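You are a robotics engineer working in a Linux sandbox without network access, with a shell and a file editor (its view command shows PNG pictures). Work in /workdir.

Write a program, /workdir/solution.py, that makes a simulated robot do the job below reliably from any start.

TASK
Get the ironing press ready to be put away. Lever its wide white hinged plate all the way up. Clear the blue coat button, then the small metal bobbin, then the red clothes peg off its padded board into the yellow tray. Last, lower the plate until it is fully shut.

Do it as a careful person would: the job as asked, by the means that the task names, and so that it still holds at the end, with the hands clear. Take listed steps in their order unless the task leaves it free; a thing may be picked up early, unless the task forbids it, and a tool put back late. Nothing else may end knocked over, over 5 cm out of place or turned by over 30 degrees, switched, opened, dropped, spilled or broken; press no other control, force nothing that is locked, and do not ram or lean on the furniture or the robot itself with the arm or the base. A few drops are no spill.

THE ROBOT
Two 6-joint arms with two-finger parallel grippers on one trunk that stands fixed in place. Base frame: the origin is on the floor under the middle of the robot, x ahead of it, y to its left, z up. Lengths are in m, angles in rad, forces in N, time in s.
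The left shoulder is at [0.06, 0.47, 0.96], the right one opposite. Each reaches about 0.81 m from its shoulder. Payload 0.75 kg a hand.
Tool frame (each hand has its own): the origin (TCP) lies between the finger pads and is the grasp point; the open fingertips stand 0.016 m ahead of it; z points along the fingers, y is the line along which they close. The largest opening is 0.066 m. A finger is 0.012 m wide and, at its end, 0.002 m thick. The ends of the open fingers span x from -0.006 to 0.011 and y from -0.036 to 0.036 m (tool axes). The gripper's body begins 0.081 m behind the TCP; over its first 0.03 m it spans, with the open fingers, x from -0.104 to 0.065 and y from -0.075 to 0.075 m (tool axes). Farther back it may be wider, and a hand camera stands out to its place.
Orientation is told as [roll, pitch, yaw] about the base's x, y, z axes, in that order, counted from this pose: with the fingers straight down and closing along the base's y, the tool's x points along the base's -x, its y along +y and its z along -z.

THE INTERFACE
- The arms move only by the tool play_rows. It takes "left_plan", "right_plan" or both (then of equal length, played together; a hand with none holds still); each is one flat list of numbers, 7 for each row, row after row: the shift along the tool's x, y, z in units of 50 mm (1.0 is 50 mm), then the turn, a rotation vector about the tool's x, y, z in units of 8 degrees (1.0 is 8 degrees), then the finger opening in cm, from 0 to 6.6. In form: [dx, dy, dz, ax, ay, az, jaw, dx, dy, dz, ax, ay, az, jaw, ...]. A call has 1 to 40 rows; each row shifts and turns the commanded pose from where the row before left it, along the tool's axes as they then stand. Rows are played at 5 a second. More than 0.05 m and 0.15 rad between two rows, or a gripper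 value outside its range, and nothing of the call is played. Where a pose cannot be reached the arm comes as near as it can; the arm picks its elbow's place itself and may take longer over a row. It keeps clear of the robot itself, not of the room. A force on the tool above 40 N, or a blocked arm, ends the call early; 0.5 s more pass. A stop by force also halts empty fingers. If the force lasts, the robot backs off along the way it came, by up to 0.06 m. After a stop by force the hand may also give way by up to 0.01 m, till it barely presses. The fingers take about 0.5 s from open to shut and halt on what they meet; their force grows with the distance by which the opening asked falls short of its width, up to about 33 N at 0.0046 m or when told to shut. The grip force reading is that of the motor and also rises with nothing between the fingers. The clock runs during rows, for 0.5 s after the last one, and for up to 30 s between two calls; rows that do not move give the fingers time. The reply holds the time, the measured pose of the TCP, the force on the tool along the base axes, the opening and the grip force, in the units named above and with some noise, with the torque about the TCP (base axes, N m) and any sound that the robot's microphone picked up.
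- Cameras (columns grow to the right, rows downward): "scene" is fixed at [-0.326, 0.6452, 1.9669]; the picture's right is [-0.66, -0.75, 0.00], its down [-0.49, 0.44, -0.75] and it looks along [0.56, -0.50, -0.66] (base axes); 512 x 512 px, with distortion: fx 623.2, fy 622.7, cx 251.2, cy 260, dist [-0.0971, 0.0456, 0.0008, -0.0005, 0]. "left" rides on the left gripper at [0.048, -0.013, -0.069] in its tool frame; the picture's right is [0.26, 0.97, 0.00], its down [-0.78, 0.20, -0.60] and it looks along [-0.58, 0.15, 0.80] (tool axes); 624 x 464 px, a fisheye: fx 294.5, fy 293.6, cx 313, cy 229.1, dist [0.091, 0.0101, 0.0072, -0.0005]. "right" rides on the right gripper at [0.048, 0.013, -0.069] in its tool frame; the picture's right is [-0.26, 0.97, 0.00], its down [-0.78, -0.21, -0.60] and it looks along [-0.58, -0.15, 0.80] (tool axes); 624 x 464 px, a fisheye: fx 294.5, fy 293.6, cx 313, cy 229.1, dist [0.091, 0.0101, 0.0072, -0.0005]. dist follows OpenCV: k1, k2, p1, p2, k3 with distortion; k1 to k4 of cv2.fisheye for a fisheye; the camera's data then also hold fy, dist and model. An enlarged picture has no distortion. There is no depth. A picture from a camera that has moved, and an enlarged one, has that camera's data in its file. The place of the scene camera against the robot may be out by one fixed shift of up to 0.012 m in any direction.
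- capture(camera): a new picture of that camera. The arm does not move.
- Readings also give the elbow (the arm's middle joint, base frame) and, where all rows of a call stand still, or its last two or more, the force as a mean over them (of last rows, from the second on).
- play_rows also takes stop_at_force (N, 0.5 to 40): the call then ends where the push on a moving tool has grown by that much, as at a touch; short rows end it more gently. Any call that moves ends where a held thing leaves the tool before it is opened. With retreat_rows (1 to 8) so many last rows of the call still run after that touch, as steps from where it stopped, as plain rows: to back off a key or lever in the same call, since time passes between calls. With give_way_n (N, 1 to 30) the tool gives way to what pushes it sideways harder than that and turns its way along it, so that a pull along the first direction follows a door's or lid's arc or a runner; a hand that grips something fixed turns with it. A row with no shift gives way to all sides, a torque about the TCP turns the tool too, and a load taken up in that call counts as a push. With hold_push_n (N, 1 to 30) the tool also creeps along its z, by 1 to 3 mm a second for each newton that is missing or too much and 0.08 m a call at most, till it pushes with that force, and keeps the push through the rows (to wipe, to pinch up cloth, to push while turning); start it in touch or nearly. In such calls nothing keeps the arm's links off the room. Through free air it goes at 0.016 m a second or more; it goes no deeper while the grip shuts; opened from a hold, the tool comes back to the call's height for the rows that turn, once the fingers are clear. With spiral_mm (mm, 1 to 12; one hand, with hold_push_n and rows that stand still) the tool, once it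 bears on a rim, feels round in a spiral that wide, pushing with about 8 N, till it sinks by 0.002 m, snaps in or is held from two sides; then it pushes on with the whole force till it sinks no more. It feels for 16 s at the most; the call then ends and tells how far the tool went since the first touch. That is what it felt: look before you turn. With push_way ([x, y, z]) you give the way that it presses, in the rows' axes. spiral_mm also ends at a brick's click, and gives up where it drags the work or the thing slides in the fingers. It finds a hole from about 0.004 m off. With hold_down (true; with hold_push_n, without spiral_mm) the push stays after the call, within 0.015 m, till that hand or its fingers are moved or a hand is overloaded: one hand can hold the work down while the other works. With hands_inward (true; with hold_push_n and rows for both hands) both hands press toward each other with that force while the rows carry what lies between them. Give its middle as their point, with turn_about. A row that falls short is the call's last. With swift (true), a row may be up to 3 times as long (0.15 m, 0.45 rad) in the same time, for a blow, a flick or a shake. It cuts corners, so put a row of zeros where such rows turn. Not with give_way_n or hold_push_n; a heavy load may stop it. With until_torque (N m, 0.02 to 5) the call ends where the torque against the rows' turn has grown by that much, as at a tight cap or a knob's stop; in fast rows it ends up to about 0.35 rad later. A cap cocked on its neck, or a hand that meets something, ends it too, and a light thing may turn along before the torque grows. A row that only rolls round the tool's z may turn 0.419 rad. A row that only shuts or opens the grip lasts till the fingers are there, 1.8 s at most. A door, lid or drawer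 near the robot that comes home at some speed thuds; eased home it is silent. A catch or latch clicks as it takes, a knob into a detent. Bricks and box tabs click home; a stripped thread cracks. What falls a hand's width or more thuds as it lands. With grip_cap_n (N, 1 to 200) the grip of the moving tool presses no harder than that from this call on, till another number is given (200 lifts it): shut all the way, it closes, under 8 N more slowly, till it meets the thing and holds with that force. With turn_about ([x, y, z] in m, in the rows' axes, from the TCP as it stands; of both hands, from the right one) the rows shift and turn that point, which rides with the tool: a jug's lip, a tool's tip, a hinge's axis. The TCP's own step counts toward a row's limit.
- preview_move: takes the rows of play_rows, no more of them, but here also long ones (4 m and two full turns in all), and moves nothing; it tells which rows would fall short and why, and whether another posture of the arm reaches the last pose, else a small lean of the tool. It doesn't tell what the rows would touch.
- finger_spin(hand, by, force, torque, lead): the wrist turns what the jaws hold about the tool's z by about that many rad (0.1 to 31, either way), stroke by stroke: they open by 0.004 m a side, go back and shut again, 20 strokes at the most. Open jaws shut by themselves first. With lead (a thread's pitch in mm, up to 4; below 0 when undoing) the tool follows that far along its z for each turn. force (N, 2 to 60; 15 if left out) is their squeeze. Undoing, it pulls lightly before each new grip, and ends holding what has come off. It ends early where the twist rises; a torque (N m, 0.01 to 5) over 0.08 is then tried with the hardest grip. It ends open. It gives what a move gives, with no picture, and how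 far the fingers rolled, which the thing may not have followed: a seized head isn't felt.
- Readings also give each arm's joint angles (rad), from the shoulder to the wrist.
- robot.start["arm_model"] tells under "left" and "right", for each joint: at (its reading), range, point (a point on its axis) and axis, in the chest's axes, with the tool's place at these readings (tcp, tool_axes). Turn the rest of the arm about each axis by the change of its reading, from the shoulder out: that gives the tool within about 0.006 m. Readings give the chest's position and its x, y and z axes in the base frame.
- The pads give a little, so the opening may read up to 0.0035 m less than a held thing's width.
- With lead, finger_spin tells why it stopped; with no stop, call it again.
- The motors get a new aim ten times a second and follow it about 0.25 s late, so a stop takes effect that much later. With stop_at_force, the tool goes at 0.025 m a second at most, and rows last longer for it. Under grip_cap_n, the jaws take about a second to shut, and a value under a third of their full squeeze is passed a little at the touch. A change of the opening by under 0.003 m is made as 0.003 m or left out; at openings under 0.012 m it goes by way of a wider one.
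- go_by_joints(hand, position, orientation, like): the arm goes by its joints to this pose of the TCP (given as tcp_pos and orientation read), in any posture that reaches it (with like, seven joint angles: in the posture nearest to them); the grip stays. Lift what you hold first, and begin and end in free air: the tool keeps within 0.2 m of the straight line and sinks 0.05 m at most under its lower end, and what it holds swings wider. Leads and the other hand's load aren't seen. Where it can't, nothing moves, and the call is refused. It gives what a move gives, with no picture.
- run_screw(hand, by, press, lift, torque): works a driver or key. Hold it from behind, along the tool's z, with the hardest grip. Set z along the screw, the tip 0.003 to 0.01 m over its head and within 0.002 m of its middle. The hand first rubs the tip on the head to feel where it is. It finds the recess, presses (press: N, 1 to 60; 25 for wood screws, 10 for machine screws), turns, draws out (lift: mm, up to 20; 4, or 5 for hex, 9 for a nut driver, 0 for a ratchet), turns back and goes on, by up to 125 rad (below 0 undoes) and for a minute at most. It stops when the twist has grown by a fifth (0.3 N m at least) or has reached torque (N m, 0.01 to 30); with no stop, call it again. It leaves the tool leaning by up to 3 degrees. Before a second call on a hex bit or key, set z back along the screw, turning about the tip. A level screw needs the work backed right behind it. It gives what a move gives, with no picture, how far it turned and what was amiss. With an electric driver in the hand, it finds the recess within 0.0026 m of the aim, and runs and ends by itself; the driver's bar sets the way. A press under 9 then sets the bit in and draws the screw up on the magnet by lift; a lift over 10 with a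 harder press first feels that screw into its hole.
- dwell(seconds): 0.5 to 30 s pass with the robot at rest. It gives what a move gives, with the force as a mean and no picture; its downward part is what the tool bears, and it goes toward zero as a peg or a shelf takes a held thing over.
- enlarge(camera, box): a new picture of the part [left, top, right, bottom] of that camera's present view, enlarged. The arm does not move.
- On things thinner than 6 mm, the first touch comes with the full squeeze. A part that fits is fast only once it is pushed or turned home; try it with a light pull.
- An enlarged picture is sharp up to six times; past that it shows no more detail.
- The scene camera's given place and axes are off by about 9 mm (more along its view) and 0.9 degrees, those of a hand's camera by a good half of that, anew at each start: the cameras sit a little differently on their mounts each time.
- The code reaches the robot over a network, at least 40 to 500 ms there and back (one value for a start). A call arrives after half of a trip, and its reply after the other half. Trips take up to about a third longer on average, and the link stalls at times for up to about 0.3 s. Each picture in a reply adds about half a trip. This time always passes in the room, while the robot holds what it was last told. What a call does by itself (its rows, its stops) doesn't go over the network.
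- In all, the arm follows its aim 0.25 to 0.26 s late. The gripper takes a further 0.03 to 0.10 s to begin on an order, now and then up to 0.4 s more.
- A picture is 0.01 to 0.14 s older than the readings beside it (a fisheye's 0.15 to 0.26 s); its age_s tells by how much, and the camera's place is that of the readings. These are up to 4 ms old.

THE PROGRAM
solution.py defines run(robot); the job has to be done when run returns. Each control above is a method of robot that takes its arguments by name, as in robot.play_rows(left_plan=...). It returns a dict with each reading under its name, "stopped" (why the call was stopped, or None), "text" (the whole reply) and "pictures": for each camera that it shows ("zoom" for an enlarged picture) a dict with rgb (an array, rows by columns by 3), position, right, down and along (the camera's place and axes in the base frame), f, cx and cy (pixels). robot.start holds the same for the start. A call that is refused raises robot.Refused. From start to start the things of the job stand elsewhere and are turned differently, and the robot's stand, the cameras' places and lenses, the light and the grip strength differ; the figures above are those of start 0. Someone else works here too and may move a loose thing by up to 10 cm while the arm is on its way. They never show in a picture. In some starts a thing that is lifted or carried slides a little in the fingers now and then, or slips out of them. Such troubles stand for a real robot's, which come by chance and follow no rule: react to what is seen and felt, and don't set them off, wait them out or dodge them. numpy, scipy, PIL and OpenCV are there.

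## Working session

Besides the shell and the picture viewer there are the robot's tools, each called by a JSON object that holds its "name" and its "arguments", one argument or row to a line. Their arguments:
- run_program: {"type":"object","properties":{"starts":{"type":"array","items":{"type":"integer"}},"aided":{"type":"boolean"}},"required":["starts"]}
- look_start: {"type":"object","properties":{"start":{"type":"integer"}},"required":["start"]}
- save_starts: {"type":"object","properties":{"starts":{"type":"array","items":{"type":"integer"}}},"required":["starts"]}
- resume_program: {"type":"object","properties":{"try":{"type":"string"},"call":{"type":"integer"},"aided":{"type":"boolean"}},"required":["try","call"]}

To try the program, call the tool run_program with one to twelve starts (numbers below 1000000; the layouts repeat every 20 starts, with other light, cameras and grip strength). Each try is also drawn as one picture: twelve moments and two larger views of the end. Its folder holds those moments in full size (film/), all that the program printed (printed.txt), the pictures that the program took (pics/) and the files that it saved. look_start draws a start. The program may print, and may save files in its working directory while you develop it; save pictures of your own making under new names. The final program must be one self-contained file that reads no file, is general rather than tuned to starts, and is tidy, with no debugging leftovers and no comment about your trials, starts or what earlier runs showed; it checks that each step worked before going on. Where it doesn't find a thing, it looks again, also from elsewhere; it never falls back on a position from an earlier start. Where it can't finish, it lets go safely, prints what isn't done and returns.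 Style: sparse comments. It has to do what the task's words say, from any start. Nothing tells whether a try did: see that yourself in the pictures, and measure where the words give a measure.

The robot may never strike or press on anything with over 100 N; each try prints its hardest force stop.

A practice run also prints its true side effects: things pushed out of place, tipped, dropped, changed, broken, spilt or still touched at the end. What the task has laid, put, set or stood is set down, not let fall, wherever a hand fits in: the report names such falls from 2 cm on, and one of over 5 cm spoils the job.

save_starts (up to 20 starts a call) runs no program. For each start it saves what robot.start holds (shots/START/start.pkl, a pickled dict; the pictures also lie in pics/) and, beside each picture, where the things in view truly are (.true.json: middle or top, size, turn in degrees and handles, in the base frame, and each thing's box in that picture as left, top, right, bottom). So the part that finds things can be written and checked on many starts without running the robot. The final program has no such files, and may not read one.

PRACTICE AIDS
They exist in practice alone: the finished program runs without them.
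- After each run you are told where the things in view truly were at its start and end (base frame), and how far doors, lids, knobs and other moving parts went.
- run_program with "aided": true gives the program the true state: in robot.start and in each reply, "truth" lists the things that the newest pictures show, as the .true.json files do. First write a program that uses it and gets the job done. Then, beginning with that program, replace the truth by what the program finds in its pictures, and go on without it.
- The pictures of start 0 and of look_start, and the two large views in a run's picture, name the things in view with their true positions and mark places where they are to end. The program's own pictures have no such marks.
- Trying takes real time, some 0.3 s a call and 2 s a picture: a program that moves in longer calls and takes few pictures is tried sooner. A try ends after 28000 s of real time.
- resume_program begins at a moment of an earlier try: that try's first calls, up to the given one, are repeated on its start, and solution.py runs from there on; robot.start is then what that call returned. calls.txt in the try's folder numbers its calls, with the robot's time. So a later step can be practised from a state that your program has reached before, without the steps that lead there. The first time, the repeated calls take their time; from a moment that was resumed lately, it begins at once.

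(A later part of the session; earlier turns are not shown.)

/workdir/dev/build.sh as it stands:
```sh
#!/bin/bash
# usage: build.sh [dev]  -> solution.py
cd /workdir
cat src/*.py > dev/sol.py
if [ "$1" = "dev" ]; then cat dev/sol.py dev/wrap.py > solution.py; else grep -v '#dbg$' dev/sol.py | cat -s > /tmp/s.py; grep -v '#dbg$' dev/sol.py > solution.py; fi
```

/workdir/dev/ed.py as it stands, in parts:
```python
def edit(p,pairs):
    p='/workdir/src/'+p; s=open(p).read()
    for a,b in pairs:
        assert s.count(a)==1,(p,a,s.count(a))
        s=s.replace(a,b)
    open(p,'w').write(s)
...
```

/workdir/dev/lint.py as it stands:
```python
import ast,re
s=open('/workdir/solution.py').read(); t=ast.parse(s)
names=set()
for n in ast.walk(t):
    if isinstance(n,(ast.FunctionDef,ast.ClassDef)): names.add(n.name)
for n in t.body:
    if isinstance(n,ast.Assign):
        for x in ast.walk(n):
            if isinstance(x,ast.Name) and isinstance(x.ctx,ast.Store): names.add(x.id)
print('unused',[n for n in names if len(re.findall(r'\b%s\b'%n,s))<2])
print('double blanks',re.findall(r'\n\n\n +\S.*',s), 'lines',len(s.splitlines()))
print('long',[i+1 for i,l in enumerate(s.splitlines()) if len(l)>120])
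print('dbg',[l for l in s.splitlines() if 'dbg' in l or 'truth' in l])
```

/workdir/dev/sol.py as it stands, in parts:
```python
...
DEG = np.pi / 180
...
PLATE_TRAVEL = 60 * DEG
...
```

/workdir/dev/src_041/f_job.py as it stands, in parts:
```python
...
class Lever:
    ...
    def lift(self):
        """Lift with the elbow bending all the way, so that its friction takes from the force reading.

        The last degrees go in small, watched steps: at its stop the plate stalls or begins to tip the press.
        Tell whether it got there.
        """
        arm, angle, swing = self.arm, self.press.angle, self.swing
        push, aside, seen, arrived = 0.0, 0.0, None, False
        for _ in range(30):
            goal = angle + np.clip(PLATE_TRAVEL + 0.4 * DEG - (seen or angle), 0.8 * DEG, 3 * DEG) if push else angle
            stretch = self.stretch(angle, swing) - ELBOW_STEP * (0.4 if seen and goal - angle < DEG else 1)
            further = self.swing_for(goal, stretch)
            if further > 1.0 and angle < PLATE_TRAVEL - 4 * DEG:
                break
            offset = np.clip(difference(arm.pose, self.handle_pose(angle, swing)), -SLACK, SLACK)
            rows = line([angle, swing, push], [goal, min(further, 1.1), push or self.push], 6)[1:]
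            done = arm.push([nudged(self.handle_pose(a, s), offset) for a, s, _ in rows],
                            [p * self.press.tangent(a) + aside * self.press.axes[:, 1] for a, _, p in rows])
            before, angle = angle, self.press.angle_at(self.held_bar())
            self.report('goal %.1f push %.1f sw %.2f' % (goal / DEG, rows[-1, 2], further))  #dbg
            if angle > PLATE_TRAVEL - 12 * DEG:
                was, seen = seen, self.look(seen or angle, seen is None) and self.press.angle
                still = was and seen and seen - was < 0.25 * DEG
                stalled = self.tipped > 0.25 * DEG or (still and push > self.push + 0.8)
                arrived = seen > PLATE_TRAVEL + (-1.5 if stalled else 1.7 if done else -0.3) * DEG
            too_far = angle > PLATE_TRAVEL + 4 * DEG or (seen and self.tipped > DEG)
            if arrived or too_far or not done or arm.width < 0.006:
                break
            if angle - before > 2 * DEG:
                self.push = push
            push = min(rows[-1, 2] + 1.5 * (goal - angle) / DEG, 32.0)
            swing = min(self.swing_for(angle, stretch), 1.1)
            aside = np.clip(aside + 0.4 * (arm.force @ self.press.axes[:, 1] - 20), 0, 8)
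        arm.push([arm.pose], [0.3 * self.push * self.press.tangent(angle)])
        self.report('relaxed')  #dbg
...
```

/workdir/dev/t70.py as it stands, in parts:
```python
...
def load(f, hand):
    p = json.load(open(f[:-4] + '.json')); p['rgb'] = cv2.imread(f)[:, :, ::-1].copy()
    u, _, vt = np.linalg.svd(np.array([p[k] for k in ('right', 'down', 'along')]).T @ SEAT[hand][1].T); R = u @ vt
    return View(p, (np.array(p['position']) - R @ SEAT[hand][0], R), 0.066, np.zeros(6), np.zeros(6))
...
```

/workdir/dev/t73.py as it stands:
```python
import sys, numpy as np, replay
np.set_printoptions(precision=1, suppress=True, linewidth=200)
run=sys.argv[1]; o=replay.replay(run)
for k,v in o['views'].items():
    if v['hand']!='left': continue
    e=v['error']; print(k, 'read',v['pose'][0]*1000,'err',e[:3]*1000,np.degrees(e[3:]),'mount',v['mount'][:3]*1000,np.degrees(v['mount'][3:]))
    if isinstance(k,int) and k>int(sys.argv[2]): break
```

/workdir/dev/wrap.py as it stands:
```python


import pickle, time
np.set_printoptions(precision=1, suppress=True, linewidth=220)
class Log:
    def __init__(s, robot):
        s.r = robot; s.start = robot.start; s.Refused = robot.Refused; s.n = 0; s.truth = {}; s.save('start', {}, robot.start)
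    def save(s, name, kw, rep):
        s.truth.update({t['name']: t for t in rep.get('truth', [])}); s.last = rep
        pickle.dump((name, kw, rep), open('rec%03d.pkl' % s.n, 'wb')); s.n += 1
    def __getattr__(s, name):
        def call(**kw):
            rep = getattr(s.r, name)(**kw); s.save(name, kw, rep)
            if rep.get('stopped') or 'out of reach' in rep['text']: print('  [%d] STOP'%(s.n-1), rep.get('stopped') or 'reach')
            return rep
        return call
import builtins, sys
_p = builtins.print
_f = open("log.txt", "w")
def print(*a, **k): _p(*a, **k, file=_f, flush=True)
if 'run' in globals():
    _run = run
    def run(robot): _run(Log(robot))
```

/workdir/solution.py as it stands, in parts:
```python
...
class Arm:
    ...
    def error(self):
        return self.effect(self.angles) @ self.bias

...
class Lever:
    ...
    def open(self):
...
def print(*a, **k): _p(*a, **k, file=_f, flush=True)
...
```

```bash
cd /workdir/dev; cut -c1-150 ../runs/042_start81/log.txt | grep -A34 -m1 "view (" | grep -v "metal bobbin \[\|clothes peg \["; python t73.py 042_start81 74 | cut -c1-95
cat > t82.py <<'E'
import glob, pickle, cv2, json, numpy as np, sys
np.set_printoptions(precision=1, suppress=True, linewidth=200)
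d='/workdir/runs/042_start81'; recs=[pickle.load(open(f,'rb')) for f in sorted(glob.glob(d+'/rec*.pkl'))]
def pics(run): return [f for f in sorted(glob.glob('/workdir/runs/%s/pics/*.png'%run)) if 'scene' not in f]
u=pics('041_start81'); print([f[-13:-4] for f in u[:12]])
for h in('left','right'): recs[0][2]['pictures'][h]['rgb']=cv2.imread([f for f in u if f.endswith('000_%s.png'%h)][0])[...,::-1]
caps=[r for r in recs if r[0]=='capture']
for r,f in zip(caps[:10],u[2:]):
    p=list(r[2]['pictures'].values())[0]; j=json.load(open(f[:-3]+'json')); print(f[-13:],r[1],(np.array(j['position'])-p['position'])*1000); p['rgb']=cv2.imread(f)[...,::-1]
src=open(d+'/solution.py').read().split('import pickle, time')[0]; g={'__name__':'m'}; exec(src,g)
class R:
    Refused=RuntimeError
    def __init__(s): s.start=recs[0][2]; s.n=0; s.truth={}
    def __getattr__(s,name):
        def call(**kw):
            s.n+=1; n,k,r=recs[s.n]; assert n==name and s.n<33; return r
        return call
c=g['Arm'].calibrate
def c2(s,v,p):
    r=c(s,v,p); print('CAL',s.hand,g['fit_error'].n,s.error[:3]*1000,np.degrees(s.error[3:])); return r
g['Arm'].calibrate=c2
try: g['run'](R())
except AssertionError: pass
E
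python t82.py | grep -v "^goal"
```

```text
   view (-0.26, 0.22, 0.16) (np.int64(48), np.float64(1.0449868831214704))
      tray [-204.1  133.3  -85. ] 90.0 deg score 0.90 seen 0.99
      blue coat button [-58.8  18.3   0. ] 0.95 on the board yaw 0 true [-60.  20.   2.]
blue coat button left -51 20 0.3
  [49] STOP stopped in row 2 (left hand): the force on the tool passed its limit at 40 N (the readings are from after the stop); the commanded pose is
  [50] STOP stopped in row 5 (left hand): the force on the tool passed its limit at 40 N (the readings are from after the stop); the commanded pose is
   view (-0.26, 0.22, 0.16) (np.int64(44), np.float64(0.6598507712633935))
      tray [-202.9  133.3  -85. ] -90.0 deg score 0.89 seen 0.98
      blue coat button [-58.6  18.5   0. ] 0.93 on the board yaw 0 true [-60.  20.   2.]
blue coat button left -21 24 0.7
   hover (np.int64(9), np.float64(0.2126197947960993)) [0.91, 0.87, 0.7, -0.15, 1.23, 0.63]
      blue coat button [-59.2  16.    0. ] 0.93 on the board yaw 0 true [-60.  20.   2.]
      NOT ABOVE [ 2.8 -1.7  9.8] [  1.6 -26.2  14.1  -7.5  -5.7   7.2]
   view (-0.26, 0.22, 0.16) (np.int64(47), np.float64(0.16435958564330921))
      tray [-204.1  133.3  -85. ] 90.0 deg score 0.90 seen 0.99
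      blue coat button [-59.6  18.5   0. ] 0.94 on the board yaw 0 true [-60.  20.   2.]
blue coat button left -81 24 1.1
   hover (np.int64(20), np.float64(1.220127536659751)) [0.78, 0.84, 0.75, 0.33, 1.25, -0.64]
      blue coat button [-61.6  17.6   0. ] 0.95 on the board yaw 0 true [-60.  20.   2.]
      touch 0.008 [-0.5  0.2  0.5] tip 0.4 [-21.3  19.6  -0.3]
      blue coat button [-62.6  18.1   0. ] 0.94 on the board yaw 0 true [-60.  20.   2.]
      blue coat button [-62.6  18.1   0. ] 0.94 on the board yaw 0 true [-60.  20.   2.]
   landed: along -0.3 across -0.2 miss [-0.8  0.2  0. ]
   width 0.0203
  [72] STOP stopped in row 7 (left hand): the force on the tool passed its limit at 40 N (the readings are from after the stop); the commanded pose is
   set down in the tray [-186.    98.8  -81. ] [-34. -19.] -42 24 0.7 0.0203
      tray there? [1.3 0.  0. ] 0.47
      touch 0.008 [ 0.4  0.8 -0.1] tip -0.1 [-0.9  2.1  8.6]
   down True 0.0203 [0.97, 0.47, 1.81, -0.14, 0.47, 0.45]
left read [ 300.2  469.5 1157.8] err [0. 0. 0.] [0. 0. 0.] mount [0. 0. 0.] [0. 0. 0.]
2 read [ 249.5  197.6 1196.8] err [ 2.9  1.5 -1.1] [-0.9  0.5  2.1] mount [-2.7  1.7  3.8] [-0.
12 read [ 249.5  197.6 1196.8] err [ 2.9  1.5 -1.1] [-0.9  0.5  2.1] mount [-2.7  1.7  3.8] [-0
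22 read [ 249.5  197.6 1196.8] err [-21.2  -1.5  -8.3] [-3.3 -2.5  3.2] mount [-2.7  1.7  3.8] 
24 read [ 249.5  197.6 1196.8] err [-21.2  -1.4  -8.3] [-3.3 -2.5  3.2] mount [-2.7  1.7  3.8] 
26 read [ 249.5  197.6 1196.8] err [-21.2  -1.4  -8.3] [-3.3 -2.5  3.2] mount [-2.7  1.7  3.8] 
28 read [ 249.5  197.6 1196.8] err [-21.2  -1.4  -8.3] [-3.3 -2.5  3.2] mount [-2.7  1.7  3.8] 
30 read [ 249.5  197.6 1196.8] err [-21.2  -1.4  -8.3] [-3.3 -2.5  3.2] mount [-2.7  1.7  3.8] 
32 read [ 249.5  197.6 1196.8] err [-21.2  -1.4  -8.3] [-3.3 -2.5  3.2] mount [-2.7  1.7  3.8] 
34 read [ 249.5  197.6 1196.8] err [-21.2  -1.4  -8.3] [-3.3 -2.5  3.2] mount [-2.7  1.7  3.8] 
36 read [ 249.5  197.6 1196.8] err [-21.2  -1.4  -8.3] [-3.3 -2.5  3.2] mount [-2.7  1.7  3.8] 
42 read [ 249.5  197.6 1196.8] err [-21.2  -0.7  -8.9] [-3.2 -2.6  3.2] mount [-2.7  1.7  3.8] 
45 read [ 270.   181.6 1043. ] err [-20.   -0.6 -10.4] [-3.3 -2.1  3.4] mount [-2.7  1.7  3.8] 
52 read [ 271.7  181.1 1034.9] err [-19.8  -0.7 -10.2] [-3.3 -1.9  3.4] mount [-2.7  1.7  3.8] 
54 read [472.7 -12.4 922.8] err [-21.6  -1.5  -8.5] [-2.8 -2.4  3.7] mount [-2.7  1.7  3.8] [-0
61 read [ 267.4  184.5 1040. ] err [-20.   -0.9 -10.2] [-3.4 -1.8  3.5] mount [-2.7  1.7  3.8] 
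63 read [459.4 -12.  933. ] err [-19.4   2.  -17.9] [-4.2  1.3  3.5] mount [-2.7  1.7  3.8] [-0
69 read [471.  -15.6 907.9] err [-19.6   2.2 -18.1] [-4.2  1.3  3.5] mount [-2.7  1.7  3.8] [-0
74 read [346.4  67.1 862. ] err [-22.5  -3.2 -12.9] [-2.3 -1.4  5.2] mount [-2.7  1.7  3.8] [-0
79 read [348.5  68.4 821.6] err [-23.6  -3.9 -13. ] [-2.  -1.3  5.4] mount [-2.7  1.7  3.8] [-0
['/000_left', '000_right', '/002_left', '005_right', '008_right', '/015_left', '/028_left', '/031_left', '/033_left', '/036_left', '/038_left', '/041_left']
/002_left.png {'camera': 'left'} [0. 0. 0.]
005_right.png {'camera': 'right'} [-0.2  1.  -1.1]
008_right.png {'camera': 'right'} [1.7 0.1 1.6]
/015_left.png {'camera': 'left'} [0. 0. 0.]
/028_left.png {'camera': 'left'} [0. 0. 0.]
/031_left.png {'camera': 'left'} [0.  0.1 0. ]
/033_left.png {'camera': 'left'} [0. 0. 0.]
/036_left.png {'camera': 'left'} [0. 0. 0.]
/038_left.png {'camera': 'left'} [0. 0. 0.]
/041_left.png {'camera': 'left'} [0. 0. 0.]
   guess [579.7 -32.8 760. ] [566.4 -34.1 776. ] -0.04 [ 93.3 100.    0.   91.1  42.9 100. ]
   guess [562.2 -47.  780. ] [557.8 -26.5 786.3] 0.03 [ 91.7 100.    0.    8.3   0.   53.3]
   guess [524. -28. 880.] [514.5 -31.1 873.9] -0.05 [ 91.7 100.    0.   94.7  68.8 100. ]
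   guess [516. -28. 900.] [514.5 -31.1 874.1] -0.05 [ 90.   92.9   0.   91.2  68.8 100. ]
   guess [ 476. -156.  960.] [ 477.5 -158.3  952.8] -0.27 [53.3 10.   0.  90.9 31.8  0. ]
press [514.5 -31.1 873.9] 1.6 26.0 [-2.7  1.7  3.8]
CAL left (np.int64(73), np.float64(0.8792577806548224)) [ 3.8  1.4 -1.8] [-1.   0.6  1.9]
CAL right (np.int64(82), np.float64(1.0322258963014697)) [-2.5 -1.8 -2.2] [ 0.4  0.7 -2.6]
CAL right (np.int64(38), np.float64(2.1913384609227102)) [-15.9   1.8  -1.5] [ 0.4 -0.2 -2.1]
grip -0.17 held 25.5 true None F [ 0  0 -4] w 0.0139 1.23 bz 0
   look: expected 26.0 seen 26.6 true None tipped -0.12 score 1.45
   shift [ 5.9 63.4  4.5]
CAL left (np.int64(130), np.float64(1.8870717763385294)) [-18.9  -2.   10.9] [-2.4 -1.2  2.6]
   look: expected 49.8 seen 51.1 true None tipped -0.01 score 1.06
   look: expected 51.1 seen 53.9 true None tipped 0.01 score 1.30
   look: expected 53.9 seen 57.1 true None tipped 0.02 score 1.43
   look: expected 57.1 seen 60.2 true None tipped 0.04 score 1.38
   look: expected 60.2 seen 60.9 true None tipped 0.04 score 1.36
   look: expected 60.9 seen 61.7 true None tipped 0.04 score 1.26
```

```bash
cd /workdir; for f in runs/0[2-4]*/log.txt; do python - $f <<'E'
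import sys,re
t=open(sys.argv[1]).read().split('view (')[0]
L=re.findall(r'seen ([\d.]+) true ([\d.]+) tipped (-?[\d.]+)',t); H=re.findall(r'relaxed held ([\d.]+) true ([\d.]+)',t)
L=[(float(a),float(b),float(c)) for a,b,c in L if float(b)>45]
if L: print(sys.argv[1].split('/')[1],'bias %.1f'%(L[-1][0]-L[-1][1]),'held',[round(float(a)-float(b),1) for a,b in H],'top',max(l[1] for l in L),'tip',[l[2] for l in L][-5:])
E
done
```

```text
021_start14 bias -0.1 held [0.2] top 60.0 tip [0.04, -0.02, 0.02, 0.04, 0.01]
021_start2 bias 0.9 held [1.0] top 60.0 tip [-0.06, -0.05, -0.05, -0.04, -0.01]
021_start5 bias 1.5 held [1.9] top 60.0 tip [-0.15, -0.13, -0.13, -0.12, -0.01]
021_start8 bias 0.9 held [1.0] top 60.0 tip [0.01, 0.01, 0.02, 0.03, -0.02]
022_start24 bias 0.4 held [0.5] top 60.0 tip [0.06, 0.04, 0.03, 0.05, 0.0]
022_start26 bias -0.8 held [-0.3] top 60.0 tip [-0.0, 0.03, 0.11, 0.06, -0.02]
022_start29 bias -0.1 held [0.7] top 60.0 tip [-0.08, -0.11, -0.09, -0.06, -0.01]
022_start32 bias 0.3 held [0.2] top 60.0 tip [0.01, 0.03, 0.02, 0.06, -0.01]
022_start33 bias -2.1 held [-2.1] top 60.0 tip [0.27, 0.25, 0.25, 0.89, 0.02]
022_start36 bias -0.2 held [-0.4] top 60.0 tip [-0.08, -0.08, 0.16, 0.48, -0.02]
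024_start45 bias 1.3 held [1.7] top 60.0 tip [0.07, 0.09, 0.1, 0.05, -0.0]
026_start48 bias 0.6 held [0.8] top 60.0 tip [-0.08, -0.09, -0.08, -0.07, 0.02]
026_start50 bias 0.1 held [0.9, 0.9] top 60.0 tip [-0.07, -0.07, -0.05, -0.04, 0.03]
027_start45 bias 1.3 held [1.6] top 60.0 tip [-0.06, -0.0, 0.0, -0.03, -0.04]
027_start47 bias -0.3 held [0.2] top 60.0 tip [-0.06, -0.03, -0.0, 0.01, 0.0]
027_start48 bias 0.4 held [1.0] top 60.0 tip [-0.03, -0.03, 0.05, -0.01, 0.16]
027_start51 bias 0.3 held [0.7] top 60.0 tip [0.04, 0.08, 0.09, 0.46, -0.02]
028_start45 bias 1.3 held [1.7] top 60.0 tip [-0.02, -0.0, 0.06, 0.03, -0.05]
028_start47 bias 0.3 held [-1.1] top 60.0 tip [-0.08, 0.08, 0.07, 0.09, -0.0]
028_start50 bias 0.2 held [1.7] top 60.0 tip [-0.06, -0.04, -0.01, -0.0, 0.04]
028_start52 bias 0.6 held [0.6] top 60.0 tip [-0.11, -0.03, -0.03, -0.04, -0.02]
029_start45 bias 1.3 held [1.7] top 60.0 tip [-0.0, 0.04, 0.02, -0.02, -0.04]
029_start47 bias -0.2 held [0.0] top 60.0 tip [-0.0, 0.02, 0.07, 0.1, 0.01]
029_start48 bias 0.4 held [0.7] top 60.0 tip [-0.01, 0.02, 0.05, 0.04, 0.11]
029_start50 bias 0.1 held [1.6] top 60.0 tip [-0.07, -0.06, -0.05, -0.06, 0.03]
030_start41 bias 0.5 held [1.9] top 60.0 tip [0.02, 0.05, 0.03, 0.33, 0.0]
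030_start43 bias 1.2 held [0.8] top 60.0 tip [0.0, 0.13, 0.13, 0.14, 0.23]
030_start45 bias 1.3 held [1.7] top 60.0 tip [-0.02, 0.06, 0.05, 0.0, -0.02]
030_start54 bias 0.4 held [0.3] top 60.0 tip [0.08, 0.09, 0.13, 0.11, -0.0]
031_start42 bias 0.8 held [1.0] top 60.0 tip [0.02, 0.02, 0.06, 0.05, -0.0]
031_start45 bias 1.3 held [1.8] top 60.0 tip [0.03, 0.07, 0.06, 0.05, -0.05]
031_start49 bias 0.2 held [0.9] top 60.0 tip [0.02, 0.0, 0.05, 0.03, 0.03]
031_start54 bias 0.4 held [0.2] top 60.0 tip [0.03, 0.02, 0.02, 0.08, -0.02]
033_start57 bias 0.2 held [1.0] top 60.0 tip [0.0, 0.03, 0.0, -0.01, -0.01]
033_start58 bias 0.9 held [-0.4] top 60.0 tip [-0.21, -0.05, 0.21, 0.57, -0.03]
033_start65 bias 1.1 held [1.8] top 60.0 tip [-0.03, 0.01, -0.03, -0.0, 0.0]
039_start73 bias -1.6 held [-2.9] top 60.0 tip [0.02, 0.25, 0.28, 0.45, 0.04]
042_start78 bias -0.3 held [-0.8] top 60.0 tip [-0.0, 0.02, 0.09, 0.27, -0.01]
042_start81 bias 0.3 held [2.3] top 60.0 tip [-0.04, 0.03, 0.16, 0.28, -0.0]
042_start87 bias -0.4 held [0.1] top 60.0 tip [0.24, 0.24, 0.25, 0.27, -0.0]
```

```bash
cd /workdir/dev; python - <<'E'
from ed import edit
edit('f_job.py',[('''        push, aside, seen, arrived = 0.0, 0.0, None, False
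''','''        push, aside, seen, arrived, tips = 0.0, 0.0, None, False, []
'''),
('''                still = was and seen and seen - was < 0.25 * DEG
                stalled = self.tipped > 0.25 * DEG or (still and push > self.push + 0.8)
                arrived = seen > PLATE_TRAVEL + (-1.5 if stalled else 1.7 if done else -0.3) * DEG
            too_far = angle > PLATE_TRAVEL + 4 * DEG or (seen and self.tipped > DEG)
''','''                tips.append(self.tipped)
                tipped = tips[-1] - tips[0] > 0.25 * DEG
                stalled = was and seen and seen - was < 0.25 * DEG and push > self.push + 0.8
                arrived = seen > PLATE_TRAVEL + (-4 if tipped else -1.5 if stalled else 3.5 if done else -0.3) * DEG
            too_far = angle > PLATE_TRAVEL + 5 * DEG or (seen and self.tipped > DEG)
''')])
E
cd ..
for f in runs/0[2-4]*/log.txt; do python - $f <<'E'
import sys,re
t=open(sys.argv[1]).read().split('relaxed')[0]
L=re.findall(r'seen ([\d.]+) true ([\d.]+) tipped (-?[\d.]+)',t)
L=[(float(a),float(b),float(c)) for a,b,c in L if float(b)>44]
if L:
    early=[round(c-L[0][2],2) for a,b,c in L if b<59.5]
    if early and max(map(abs,early))>.1: print(sys.argv[1].split('/')[1],[(b,c) for a,b,c in L])
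E
done
```

```text
021_start5 [(47.5, -0.03), (50.4, -0.13), (53.5, -0.12), (56.1, -0.15), (58.4, -0.14), (58.9, -0.15), (59.4, -0.13), (60.0, -0.13), (60.0, -0.12)]
022_start33 [(51.0, 0.03), (54.0, 0.27), (56.8, 0.25), (59.3, 0.25), (60.0, 0.89)]
026_start50 [(48.5, 0.02), (51.7, 0.01), (54.6, -0.12)]
028_start47 [(49.8, -0.02), (52.9, -0.13), (55.8, -0.09), (58.7, -0.08), (60.0, 0.08), (60.0, 0.07), (60.0, 0.09)]
033_start58 [(50.5, -0.02), (53.5, -0.27), (56.5, -0.25), (59.5, -0.25), (60.0, -0.21), (60.0, -0.05), (60.0, 0.21), (60.0, 0.57)]
039_start73 [(53.0, 0.02), (56.0, 0.25), (58.7, 0.28), (60.0, 0.45)]
042_start87 [(50.1, -0.01), (53.3, 0.24), (56.3, 0.24), (59.3, 0.25), (60.0, 0.27)]
```

```bash
cd /workdir/dev; python - <<'E'
from ed import edit
edit('f_job.py',[('''                tipped = tips[-1] - tips[0] > 0.25 * DEG
''','''                tipped = self.tipped - min(tips[1:], default=np.inf) > 0.25 * DEG
''')])
E
cd ..; for f in runs/0[2-4]*/log.txt; do python - $f <<'E'
import sys,re
t=open(sys.argv[1]).read().split('relaxed')[0]
L=re.findall(r'seen ([\d.]+) true ([\d.]+) tipped (-?[\d.]+)',t)
L=[(float(a),float(b),float(c)) for a,b,c in L if float(b)>44][1:]
early=[round(c-min(l[2] for l in L[:i+1]),2) for i,(a,b,c) in enumerate(L) if b<59.5]
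if early: print(max(early),end=' ')
E
done; echo; bash dev/build.sh dev; (cd dev; timeout 400 python smoke.py 033_start57 ../solution.py 2>&1 | tail -2 | cut -c1-200)
```

```text
0.02 0.01 0.02 0.03 0.0 0.03 0.02 0.02 0.0 0.01 0.02 0.0 0.0 0.05 0.03 0.03 0.04 0.0 0.05 0.02 0.02 0.02 0.06 0.08 0.01 0.04 0.04 0.0 0.0 0.02 0.01 0.02 0.0 0.01 0.02 0.0 0.03 0.04 0.05 0.01 
reached 129 of 151 calls 200 | []
```

{"name": "run_program", "arguments": {
  "starts": [78,87,81,33,67],
  "aided": true
}}

```text
start 78: the program ran to its end; ended at 268 s after 154 calls; force stops 0; side effects: none; picture: runs/044_start78/film.png
truly, at the start (base frame, m): ironing press plate middle [0.54, -0.04, 0.998], turned to 25.0 degrees (shut 0.0, open 60.0); coat button middle [0.47, -0.02, 0.887], turned 90.0 degrees; battery tray middle [0.34, 0.16, 0.811], turned 90.0 degrees; empty bobbin middle [0.46, 0.06, 0.891], turned 90.0 degrees; clothes peg middle [0.445, 0.15, 0.89], turned 90.0 degrees; sewing machine stitch dial middle [0.498, 0.53, 1.0], turned to 0.0 degrees (shut 0.0, open 180.0); red thread spool middle [0.59, 0.53, 1.106], turned 90.0 degrees; sewing machine handwheel middle [0.57, 0.468, 1.02], turned to 0.0 degrees (shut 0.0, open 360.0); sewing machine run switch middle [0.497, 0.53, 0.905], turned to -0.0 degrees (shut 0.0, open 50.0); bobbin winder spindle middle [0.58, 0.65, 1.083], turned to 0.0 degrees (shut 0.0, open 360.0); sewing machine middle [0.545, 0.71, 0.97], turned -90.0 degrees
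truly, at the end (base frame, m): ironing press plate middle [0.536, -0.04, 0.921], turned to -0.0 degrees (shut 0.0, open 60.0); coat button middle [0.365, 0.144, 0.806], turned 140.0 degrees; battery tray middle [0.345, 0.165, 0.811], turned 90.0 degrees; empty bobbin middle [0.362, 0.195, 0.81], turned 132.0 degrees; clothes peg middle [0.329, 0.172, 0.809], turned 102.0 degrees; ironing press heat dial middle [0.427, 0.09, 0.834], turned to 0.0 degrees (shut 0.0, open 180.0)
truly, parts that move: ironing press plate turns from 0 (shut) to 60 (open) degrees: 25 at the start, -0 to 60 on the way, -0 at the end; sewing machine stitch dial turns from 0 (shut) to 180 (open) degrees: 0 at the start, 0 to 0 on the way, 0 at the end; sewing machine handwheel turns from 0 (shut) to 360 (open) degrees: 0 at the start, 0 to 0 on the way, 0 at the end; sewing machine run switch turns from 0 (shut) to 50 (open) degrees: -0 at the start, -0 to -0 on the way, -0 at the end; bobbin winder spindle turns from 0 (shut) to 360 (open) degrees: 0 at the start, 0 to 0 on the way, 0 at the end; ironing press heat dial turns from 0 (shut) to 180 (open) degrees: 0 at the start, 0 to 0 on the way, 0 at the end; ironing press heating shoe turns from -2 (shut) to 2 (open) degrees: 0.7 at the start, 0 to 1.2 on the way, 0 at the end; right sewing drawer slides from 0 (shut) to 320 (open) mm: 0 at the start, 0 to 0 on the way, 0 at the end

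start 87: the program ran to its end; ended at 231 s after 144 calls; force stops 0; side effects: none; picture: runs/044_start87/film.png
truly, at the start (base frame, m): ironing press plate middle [0.54, 0.01, 0.998], turned to 25.0 degrees (shut 0.0, open 60.0); coat button middle [0.47, 0.03, 0.887], turned 90.0 degrees; battery tray middle [0.318, 0.179, 0.811], turned 91.0 degrees; empty bobbin middle [0.46, 0.11, 0.891], turned 90.0 degrees; clothes peg middle [0.445, 0.2, 0.89], turned 90.0 degrees; sewing machine stitch dial middle [0.498, 0.58, 1.0], turned to 0.0 degrees (shut 0.0, open 180.0); sewing machine handwheel middle [0.57, 0.518, 1.02], turned to 0.0 degrees (shut 0.0, open 360.0); red thread spool middle [0.59, 0.58, 1.106], turned 90.0 degrees; sewing machine run switch middle [0.497, 0.58, 0.905], turned to -0.0 degrees (shut 0.0, open 50.0); bobbin winder spindle middle [0.58, 0.7, 1.083], turned to 0.0 degrees (shut 0.0, open 360.0); sewing machine middle [0.545, 0.76, 0.97], turned -90.0 degrees
truly, at the end (base frame, m): ironing press plate middle [0.536, 0.01, 0.921], turned to -0.0 degrees (shut 0.0, open 60.0); coat button middle [0.338, 0.143, 0.806], turned 90.0 degrees; battery tray middle [0.316, 0.174, 0.811], turned 91.0 degrees; empty bobbin middle [0.334, 0.201, 0.81], turned 96.0 degrees; clothes peg middle [0.307, 0.175, 0.809], turned 89.0 degrees
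truly, parts that move: ironing press plate turns from 0 (shut) to 60 (open) degrees: 25 at the start, -0 to 60 on the way, -0 at the end; sewing machine stitch dial turns from 0 (shut) to 180 (open) degrees: 0 at the start, 0 to 0 on the way, 0 at the end; sewing machine handwheel turns from 0 (shut) to 360 (open) degrees: 0 at the start, 0 to 0 on the way, 0 at the end; sewing machine run switch turns from 0 (shut) to 50 (open) degrees: -0 at the start, -0 to -0 on the way, -0 at the end; bobbin winder spindle turns from 0 (shut) to 360 (open) degrees: 0 at the start, 0 to 0 on the way, 0 at the end; ironing press heating shoe turns from -2 (shut) to 2 (open) degrees: 0.7 at the start, -0 to 1.2 on the way, -0 at the end; right sewing drawer slides from 0 (shut) to 320 (open) mm: 0 at the start, 0 to 0 on the way, 0 at the end; ironing press heat dial turns from 0 (shut) to 180 (open) degrees: 0 at the start, 0 to 0 on the way, 0 at the end

start 81: the program ran to its end; ended at 284 s after 145 calls; force stops 0; side effects: none; picture: runs/044_start81/film.png
truly, at the start (base frame, m): ironing press plate middle [0.54, -0.04, 0.998], turned to 25.0 degrees (shut 0.0, open 60.0); coat button middle [0.47, -0.02, 0.887], turned 90.0 degrees; battery tray middle [0.326, 0.094, 0.811], turned -91.0 degrees; empty bobbin middle [0.46, 0.06, 0.891], turned 90.0 degrees; clothes peg middle [0.445, 0.15, 0.89], turned 90.0 degrees; sewing machine stitch dial middle [0.498, 0.53, 1.0], turned to 0.0 degrees (shut 0.0, open 180.0); red thread spool middle [0.59, 0.53, 1.106], turned 90.0 degrees; sewing machine handwheel middle [0.57, 0.468, 1.02], turned to 0.0 degrees (shut 0.0, open 360.0); sewing machine run switch middle [0.497, 0.53, 0.905], turned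 to -0.0 degrees (shut 0.0, open 50.0); bobbin winder spindle middle [0.58, 0.65, 1.083], turned to 0.0 degrees (shut 0.0, open 360.0); sewing machine winder switch middle [0.57, 0.71, 1.093], turned to -0.0 degrees (shut 0.0, open 50.0); sewing machine middle [0.545, 0.71, 0.97], turned -90.0 degrees
truly, at the end (base frame, m): ironing press plate middle [0.536, -0.04, 0.921], turned to -0.0 degrees (shut 0.0, open 60.0); coat button middle [0.342, 0.064, 0.806], turned 94.0 degrees; battery tray middle [0.326, 0.108, 0.811], turned -90.0 degrees; empty bobbin middle [0.344, 0.133, 0.81], turned 142.0 degrees; clothes peg middle [0.311, 0.108, 0.809], turned 93.0 degrees; sewing machine handwheel middle [0.57, 0.468, 1.02], turned to 0.0 degrees (shut 0.0, open 360.0)
truly, parts that move: ironing press plate turns from 0 (shut) to 60 (open) degrees: 25 at the start, -0 to 60 on the way, -0 at the end; sewing machine stitch dial turns from 0 (shut) to 180 (open) degrees: 0 at the start, 0 to 0 on the way, 0 at the end; sewing machine handwheel turns from 0 (shut) to 360 (open) degrees: 0 at the start, 0 to 0 on the way, 0 at the end; sewing machine run switch turns from 0 (shut) to 50 (open) degrees: -0 at the start, -0 to -0 on the way, -0 at the end; bobbin winder spindle turns from 0 (shut) to 360 (open) degrees: 0 at the start, 0 to 0 on the way, 0 at the end; sewing machine winder switch turns from 0 (shut) to 50 (open) degrees: -0 at the start, -0 to -0 on the way, -0 at the end; ironing press heating shoe turns from -2 (shut) to 2 (open) degrees: 0.7 at the start, 0 to 1.2 on the way, 0 at the end; right sewing drawer slides from 0 (shut) to 320 (open) mm: 0 at the start, 0 to 0 on the way, 0 at the end

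start 33: the program ran to its end; ended at 269 s after 171 calls; force stops 0; side effects: none; picture: runs/044_start33/film.png
truly, at the start (base frame, m): ironing press plate middle [0.54, -0.04, 0.998], turned to 25.0 degrees (shut 0.0, open 60.0); coat button middle [0.47, -0.02, 0.887], turned 90.0 degrees; battery tray middle [0.34, 0.16, 0.811], turned 90.0 degrees; empty bobbin middle [0.46, 0.06, 0.891], turned 90.0 degrees; clothes peg middle [0.445, 0.15, 0.89], turned 90.0 degrees; sewing machine stitch dial middle [0.498, 0.53, 1.0], turned to 0.0 degrees (shut 0.0, open 180.0); red thread spool middle [0.59, 0.53, 1.106], turned 90.0 degrees; sewing machine handwheel middle [0.57, 0.468, 1.02], turned to 0.0 degrees (shut 0.0, open 360.0); sewing machine run switch middle [0.497, 0.53, 0.905], turned to -0.0 degrees (shut 0.0, open 50.0); bobbin winder spindle middle [0.58, 0.65, 1.083], turned to 0.0 degrees (shut 0.0, open 360.0); sewing machine winder switch middle [0.57, 0.71, 1.093], turned to -0.0 degrees (shut 0.0, open 50.0); sewing machine middle [0.545, 0.71, 0.97], turned -90.0 degrees
truly, at the end (base frame, m): ironing press plate middle [0.536, -0.04, 0.921], turned to -0.0 degrees (shut 0.0, open 60.0); coat button middle [0.362, 0.136, 0.806], turned 117.0 degrees; battery tray middle [0.341, 0.159, 0.811], turned 90.0 degrees; empty bobbin middle [0.358, 0.186, 0.81], turned 141.0 degrees; clothes peg middle [0.326, 0.161, 0.809], turned 102.0 degrees
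truly, parts that move: ironing press plate turns from 0 (shut) to 60 (open) degrees: 25 at the start, -0 to 60 on the way, -0 at the end; sewing machine stitch dial turns from 0 (shut) to 180 (open) degrees: 0 at the start, 0 to 0 on the way, 0 at the end; sewing machine handwheel turns from 0 (shut) to 360 (open) degrees: 0 at the start, 0 to 0 on the way, 0 at the end; sewing machine run switch turns from 0 (shut) to 50 (open) degrees: -0 at the start, -0 to -0 on the way, -0 at the end; bobbin winder spindle turns from 0 (shut) to 360 (open) degrees: 0 at the start, 0 to 0 on the way, 0 at the end; sewing machine winder switch turns from 0 (shut) to 50 (open) degrees: -0 at the start, -0 to -0 on the way, -0 at the end; ironing press heat dial turns from 0 (shut) to 180 (open) degrees: 0 at the start, 0 to 0 on the way, 0 at the end; ironing press heating shoe turns from -2 (shut) to 2 (open) degrees: 0.7 at the start, 0 to 1.2 on the way, 0 at the end

start 67: the program ran to its end; ended at 294 s after 150 calls; force stops 0; side effects: none; picture: runs/044_start67/film.png
truly, at the start (base frame, m): ironing press plate middle [0.54, 0.01, 0.998], turned to 25.0 degrees (shut 0.0, open 60.0); coat button middle [0.47, 0.03, 0.887], turned 90.0 degrees; battery tray middle [0.318, 0.179, 0.811], turned 91.0 degrees; empty bobbin middle [0.46, 0.11, 0.891], turned 90.0 degrees; clothes peg middle [0.445, 0.2, 0.89], turned 90.0 degrees; sewing machine stitch dial middle [0.498, 0.58, 1.0], turned to 0.0 degrees (shut 0.0, open 180.0); sewing machine handwheel middle [0.57, 0.518, 1.02], turned to 0.0 degrees (shut 0.0, open 360.0); red thread spool middle [0.59, 0.58, 1.106], turned 90.0 degrees; sewing machine run switch middle [0.497, 0.58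, 0.905], turned to -0.0 degrees (shut 0.0, open 50.0); bobbin winder spindle middle [0.58, 0.7, 1.083], turned to 0.0 degrees (shut 0.0, open 360.0); sewing machine middle [0.545, 0.76, 0.97], turned -90.0 degrees
truly, at the end (base frame, m): ironing press plate middle [0.536, 0.01, 0.921], turned to -0.0 degrees (shut 0.0, open 60.0); coat button middle [0.332, 0.141, 0.806], turned 89.0 degrees; battery tray middle [0.313, 0.175, 0.811], turned 90.0 degrees; empty bobbin middle [0.332, 0.199, 0.81], turned 107.0 degrees; clothes peg middle [0.306, 0.178, 0.809], turned 87.0 degrees; ironing press heat dial middle [0.427, 0.14, 0.834], turned to 0.0 degrees (shut 0.0, open 180.0)
truly, parts that move: ironing press plate turns from 0 (shut) to 60 (open) degrees: 25 at the start, -0 to 60 on the way, -0 at the end; sewing machine stitch dial turns from 0 (shut) to 180 (open) degrees: 0 at the start, 0 to 0 on the way, 0 at the end; sewing machine handwheel turns from 0 (shut) to 360 (open) degrees: 0 at the start, 0 to 0 on the way, 0 at the end; sewing machine run switch turns from 0 (shut) to 50 (open) degrees: -0 at the start, -0 to -0 on the way, -0 at the end; bobbin winder spindle turns from 0 (shut) to 360 (open) degrees: 0 at the start, 0 to 0 on the way, 0 at the end; ironing press heating shoe turns from -2 (shut) to 2 (open) degrees: 0.7 at the start, 0 to 1.2 on the way, 0 at the end; ironing press heat dial turns from 0 (shut) to 180 (open) degrees: 0 at the start, 0 to 0 on the way, 0 at the end; right sewing drawer slides from 0 (shut) to 320 (open) mm: 0 at the start, 0 to 0 on the way, 0 at the end
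```

```bash
cd /workdir; for d in runs/044_*; do echo "== $d"; grep -B9 -m1 "^relaxed" $d/log.txt | grep "look" | tail -4 | cut -c1-90; grep "tray there\|slipped\|NOT ABOVE\|STOP\|RESYNC\|^Done\|^Stopped" $d/log.txt | cut -c1-100; grep "touch 0" $d/log.txt | grep -o "tip [-0-9.]*" | tr '\n' ' '; echo; done; bash dev/build.sh; python dev/lint.py; cp solution.py dev/solution_045.py; rm -rf dev/src_045; cp -r src dev/src_045
```

```text
== runs/044_start33
   look: expected 57.1 seen 59.9 true 59.2 tipped 0.05 score 1.32
   look: expected 59.9 seen 60.8 true 59.9 tipped 0.01 score 1.30
   look: expected 60.8 seen 60.8 true 60.0 tipped 0.12 score 1.29
   look: expected 60.8 seen 60.9 true 60.0 tipped 0.20 score 1.29
      tray there? [ 0.  -1.2  0. ] 0.53 0.53
      tray there? [2.5 0.  0. ] 0.50 0.50
      tray there? [-2.5  0.   0. ] 0.38 0.38
Done: the button, the bobbin and the peg are in the tray, and the press is shut.
tip 3.9 tip 0.3 tip 0.6 tip -0.4 tip 0.1 tip -0.3 tip -1.2 tip 2.2 
== runs/044_start67
   look: expected 54.4 seen 57.6 true 57.6 tipped 0.05 score 1.55
   look: expected 57.6 seen 60.0 true 60.0 tipped 0.11 score 1.53
   look: expected 60.0 seen 60.0 true 60.0 tipped 0.07 score 1.49
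   look: expected 60.0 seen 60.1 true 60.0 tipped 0.19 score 1.49
      tray there? [0.  3.8 0. ] 0.46 0.46
      tray there? [-2.5  1.3  0. ] 0.50 0.50
      tray there? [-2.5 -1.2  0. ] 0.34 0.34
Done: the button, the bobbin and the peg are in the tray, and the press is shut.
tip -0.0 tip -0.1 tip 0.7 tip -0.1 tip 2.2 tip 1.3 
== runs/044_start78
   look: expected 54.8 seen 57.6 true 57.3 tipped -0.05 score 1.56
   look: expected 57.6 seen 60.2 true 60.0 tipped -0.05 score 1.53
   look: expected 60.2 seen 60.1 true 60.0 tipped 0.01 score 1.54
   look: expected 60.1 seen 60.2 true 60.0 tipped 0.10 score 1.50
      tray there? [ 1.3 -2.5  0. ] 0.51 0.51
      tray there? [-1.2 -5.   0. ] 0.58 0.58
      tray there? [ 0. -5.  0.] 0.44 0.44
Done: the button, the bobbin and the peg are in the tray, and the press is shut.
tip 1.2 tip -0.3 tip -0.1 tip -1.0 tip 0.1 tip -0.7 
== runs/044_start81
   look: expected 60.5 seen 61.0 true 59.5 tipped 0.07 score 1.32
   look: expected 61.0 seen 61.5 true 60.0 tipped 0.10 score 1.29
   look: expected 61.5 seen 61.5 true 60.0 tipped 0.15 score 1.25
   look: expected 61.5 seen 61.5 true 60.0 tipped 0.12 score 1.22
      tray there? [1.3 7.5 0. ] 0.41 0.41
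      tray there? [-1.2 -1.2  0. ] 0.48 0.48
      tray there? [-2.5 -2.5  0. ] 0.36 0.36
Done: the button, the bobbin and the peg are in the tray, and the press is shut.
tip 0.1 tip 0.3 tip -0.1 tip -0.1 tip -0.9 tip 0.3 
== runs/044_start87
   look: expected 53.2 seen 55.9 true 56.4 tipped 0.17 score 1.43
   look: expected 55.9 seen 58.6 true 59.2 tipped 0.14 score 1.31
   look: expected 58.6 seen 59.5 true 60.0 tipped 0.19 score 1.28
   look: expected 59.5 seen 59.5 true 60.0 tipped 0.18 score 1.27
      tray there? [ 0.  -1.2  0. ] 0.42 0.42
      tray there? [-6.2  1.3  0. ] 0.40 0.40
      tray there? [ 1.3 43.8  0. ] 0.28 0.28
Done: the button, the bobbin and the peg are in the tray, and the press is shut.
tip -0.4 tip -0.1 tip 0.9 tip -0.2 tip 0.9 tip -0.6 
unused ['run']
double blanks [] lines 1451
long []
dbg []
```

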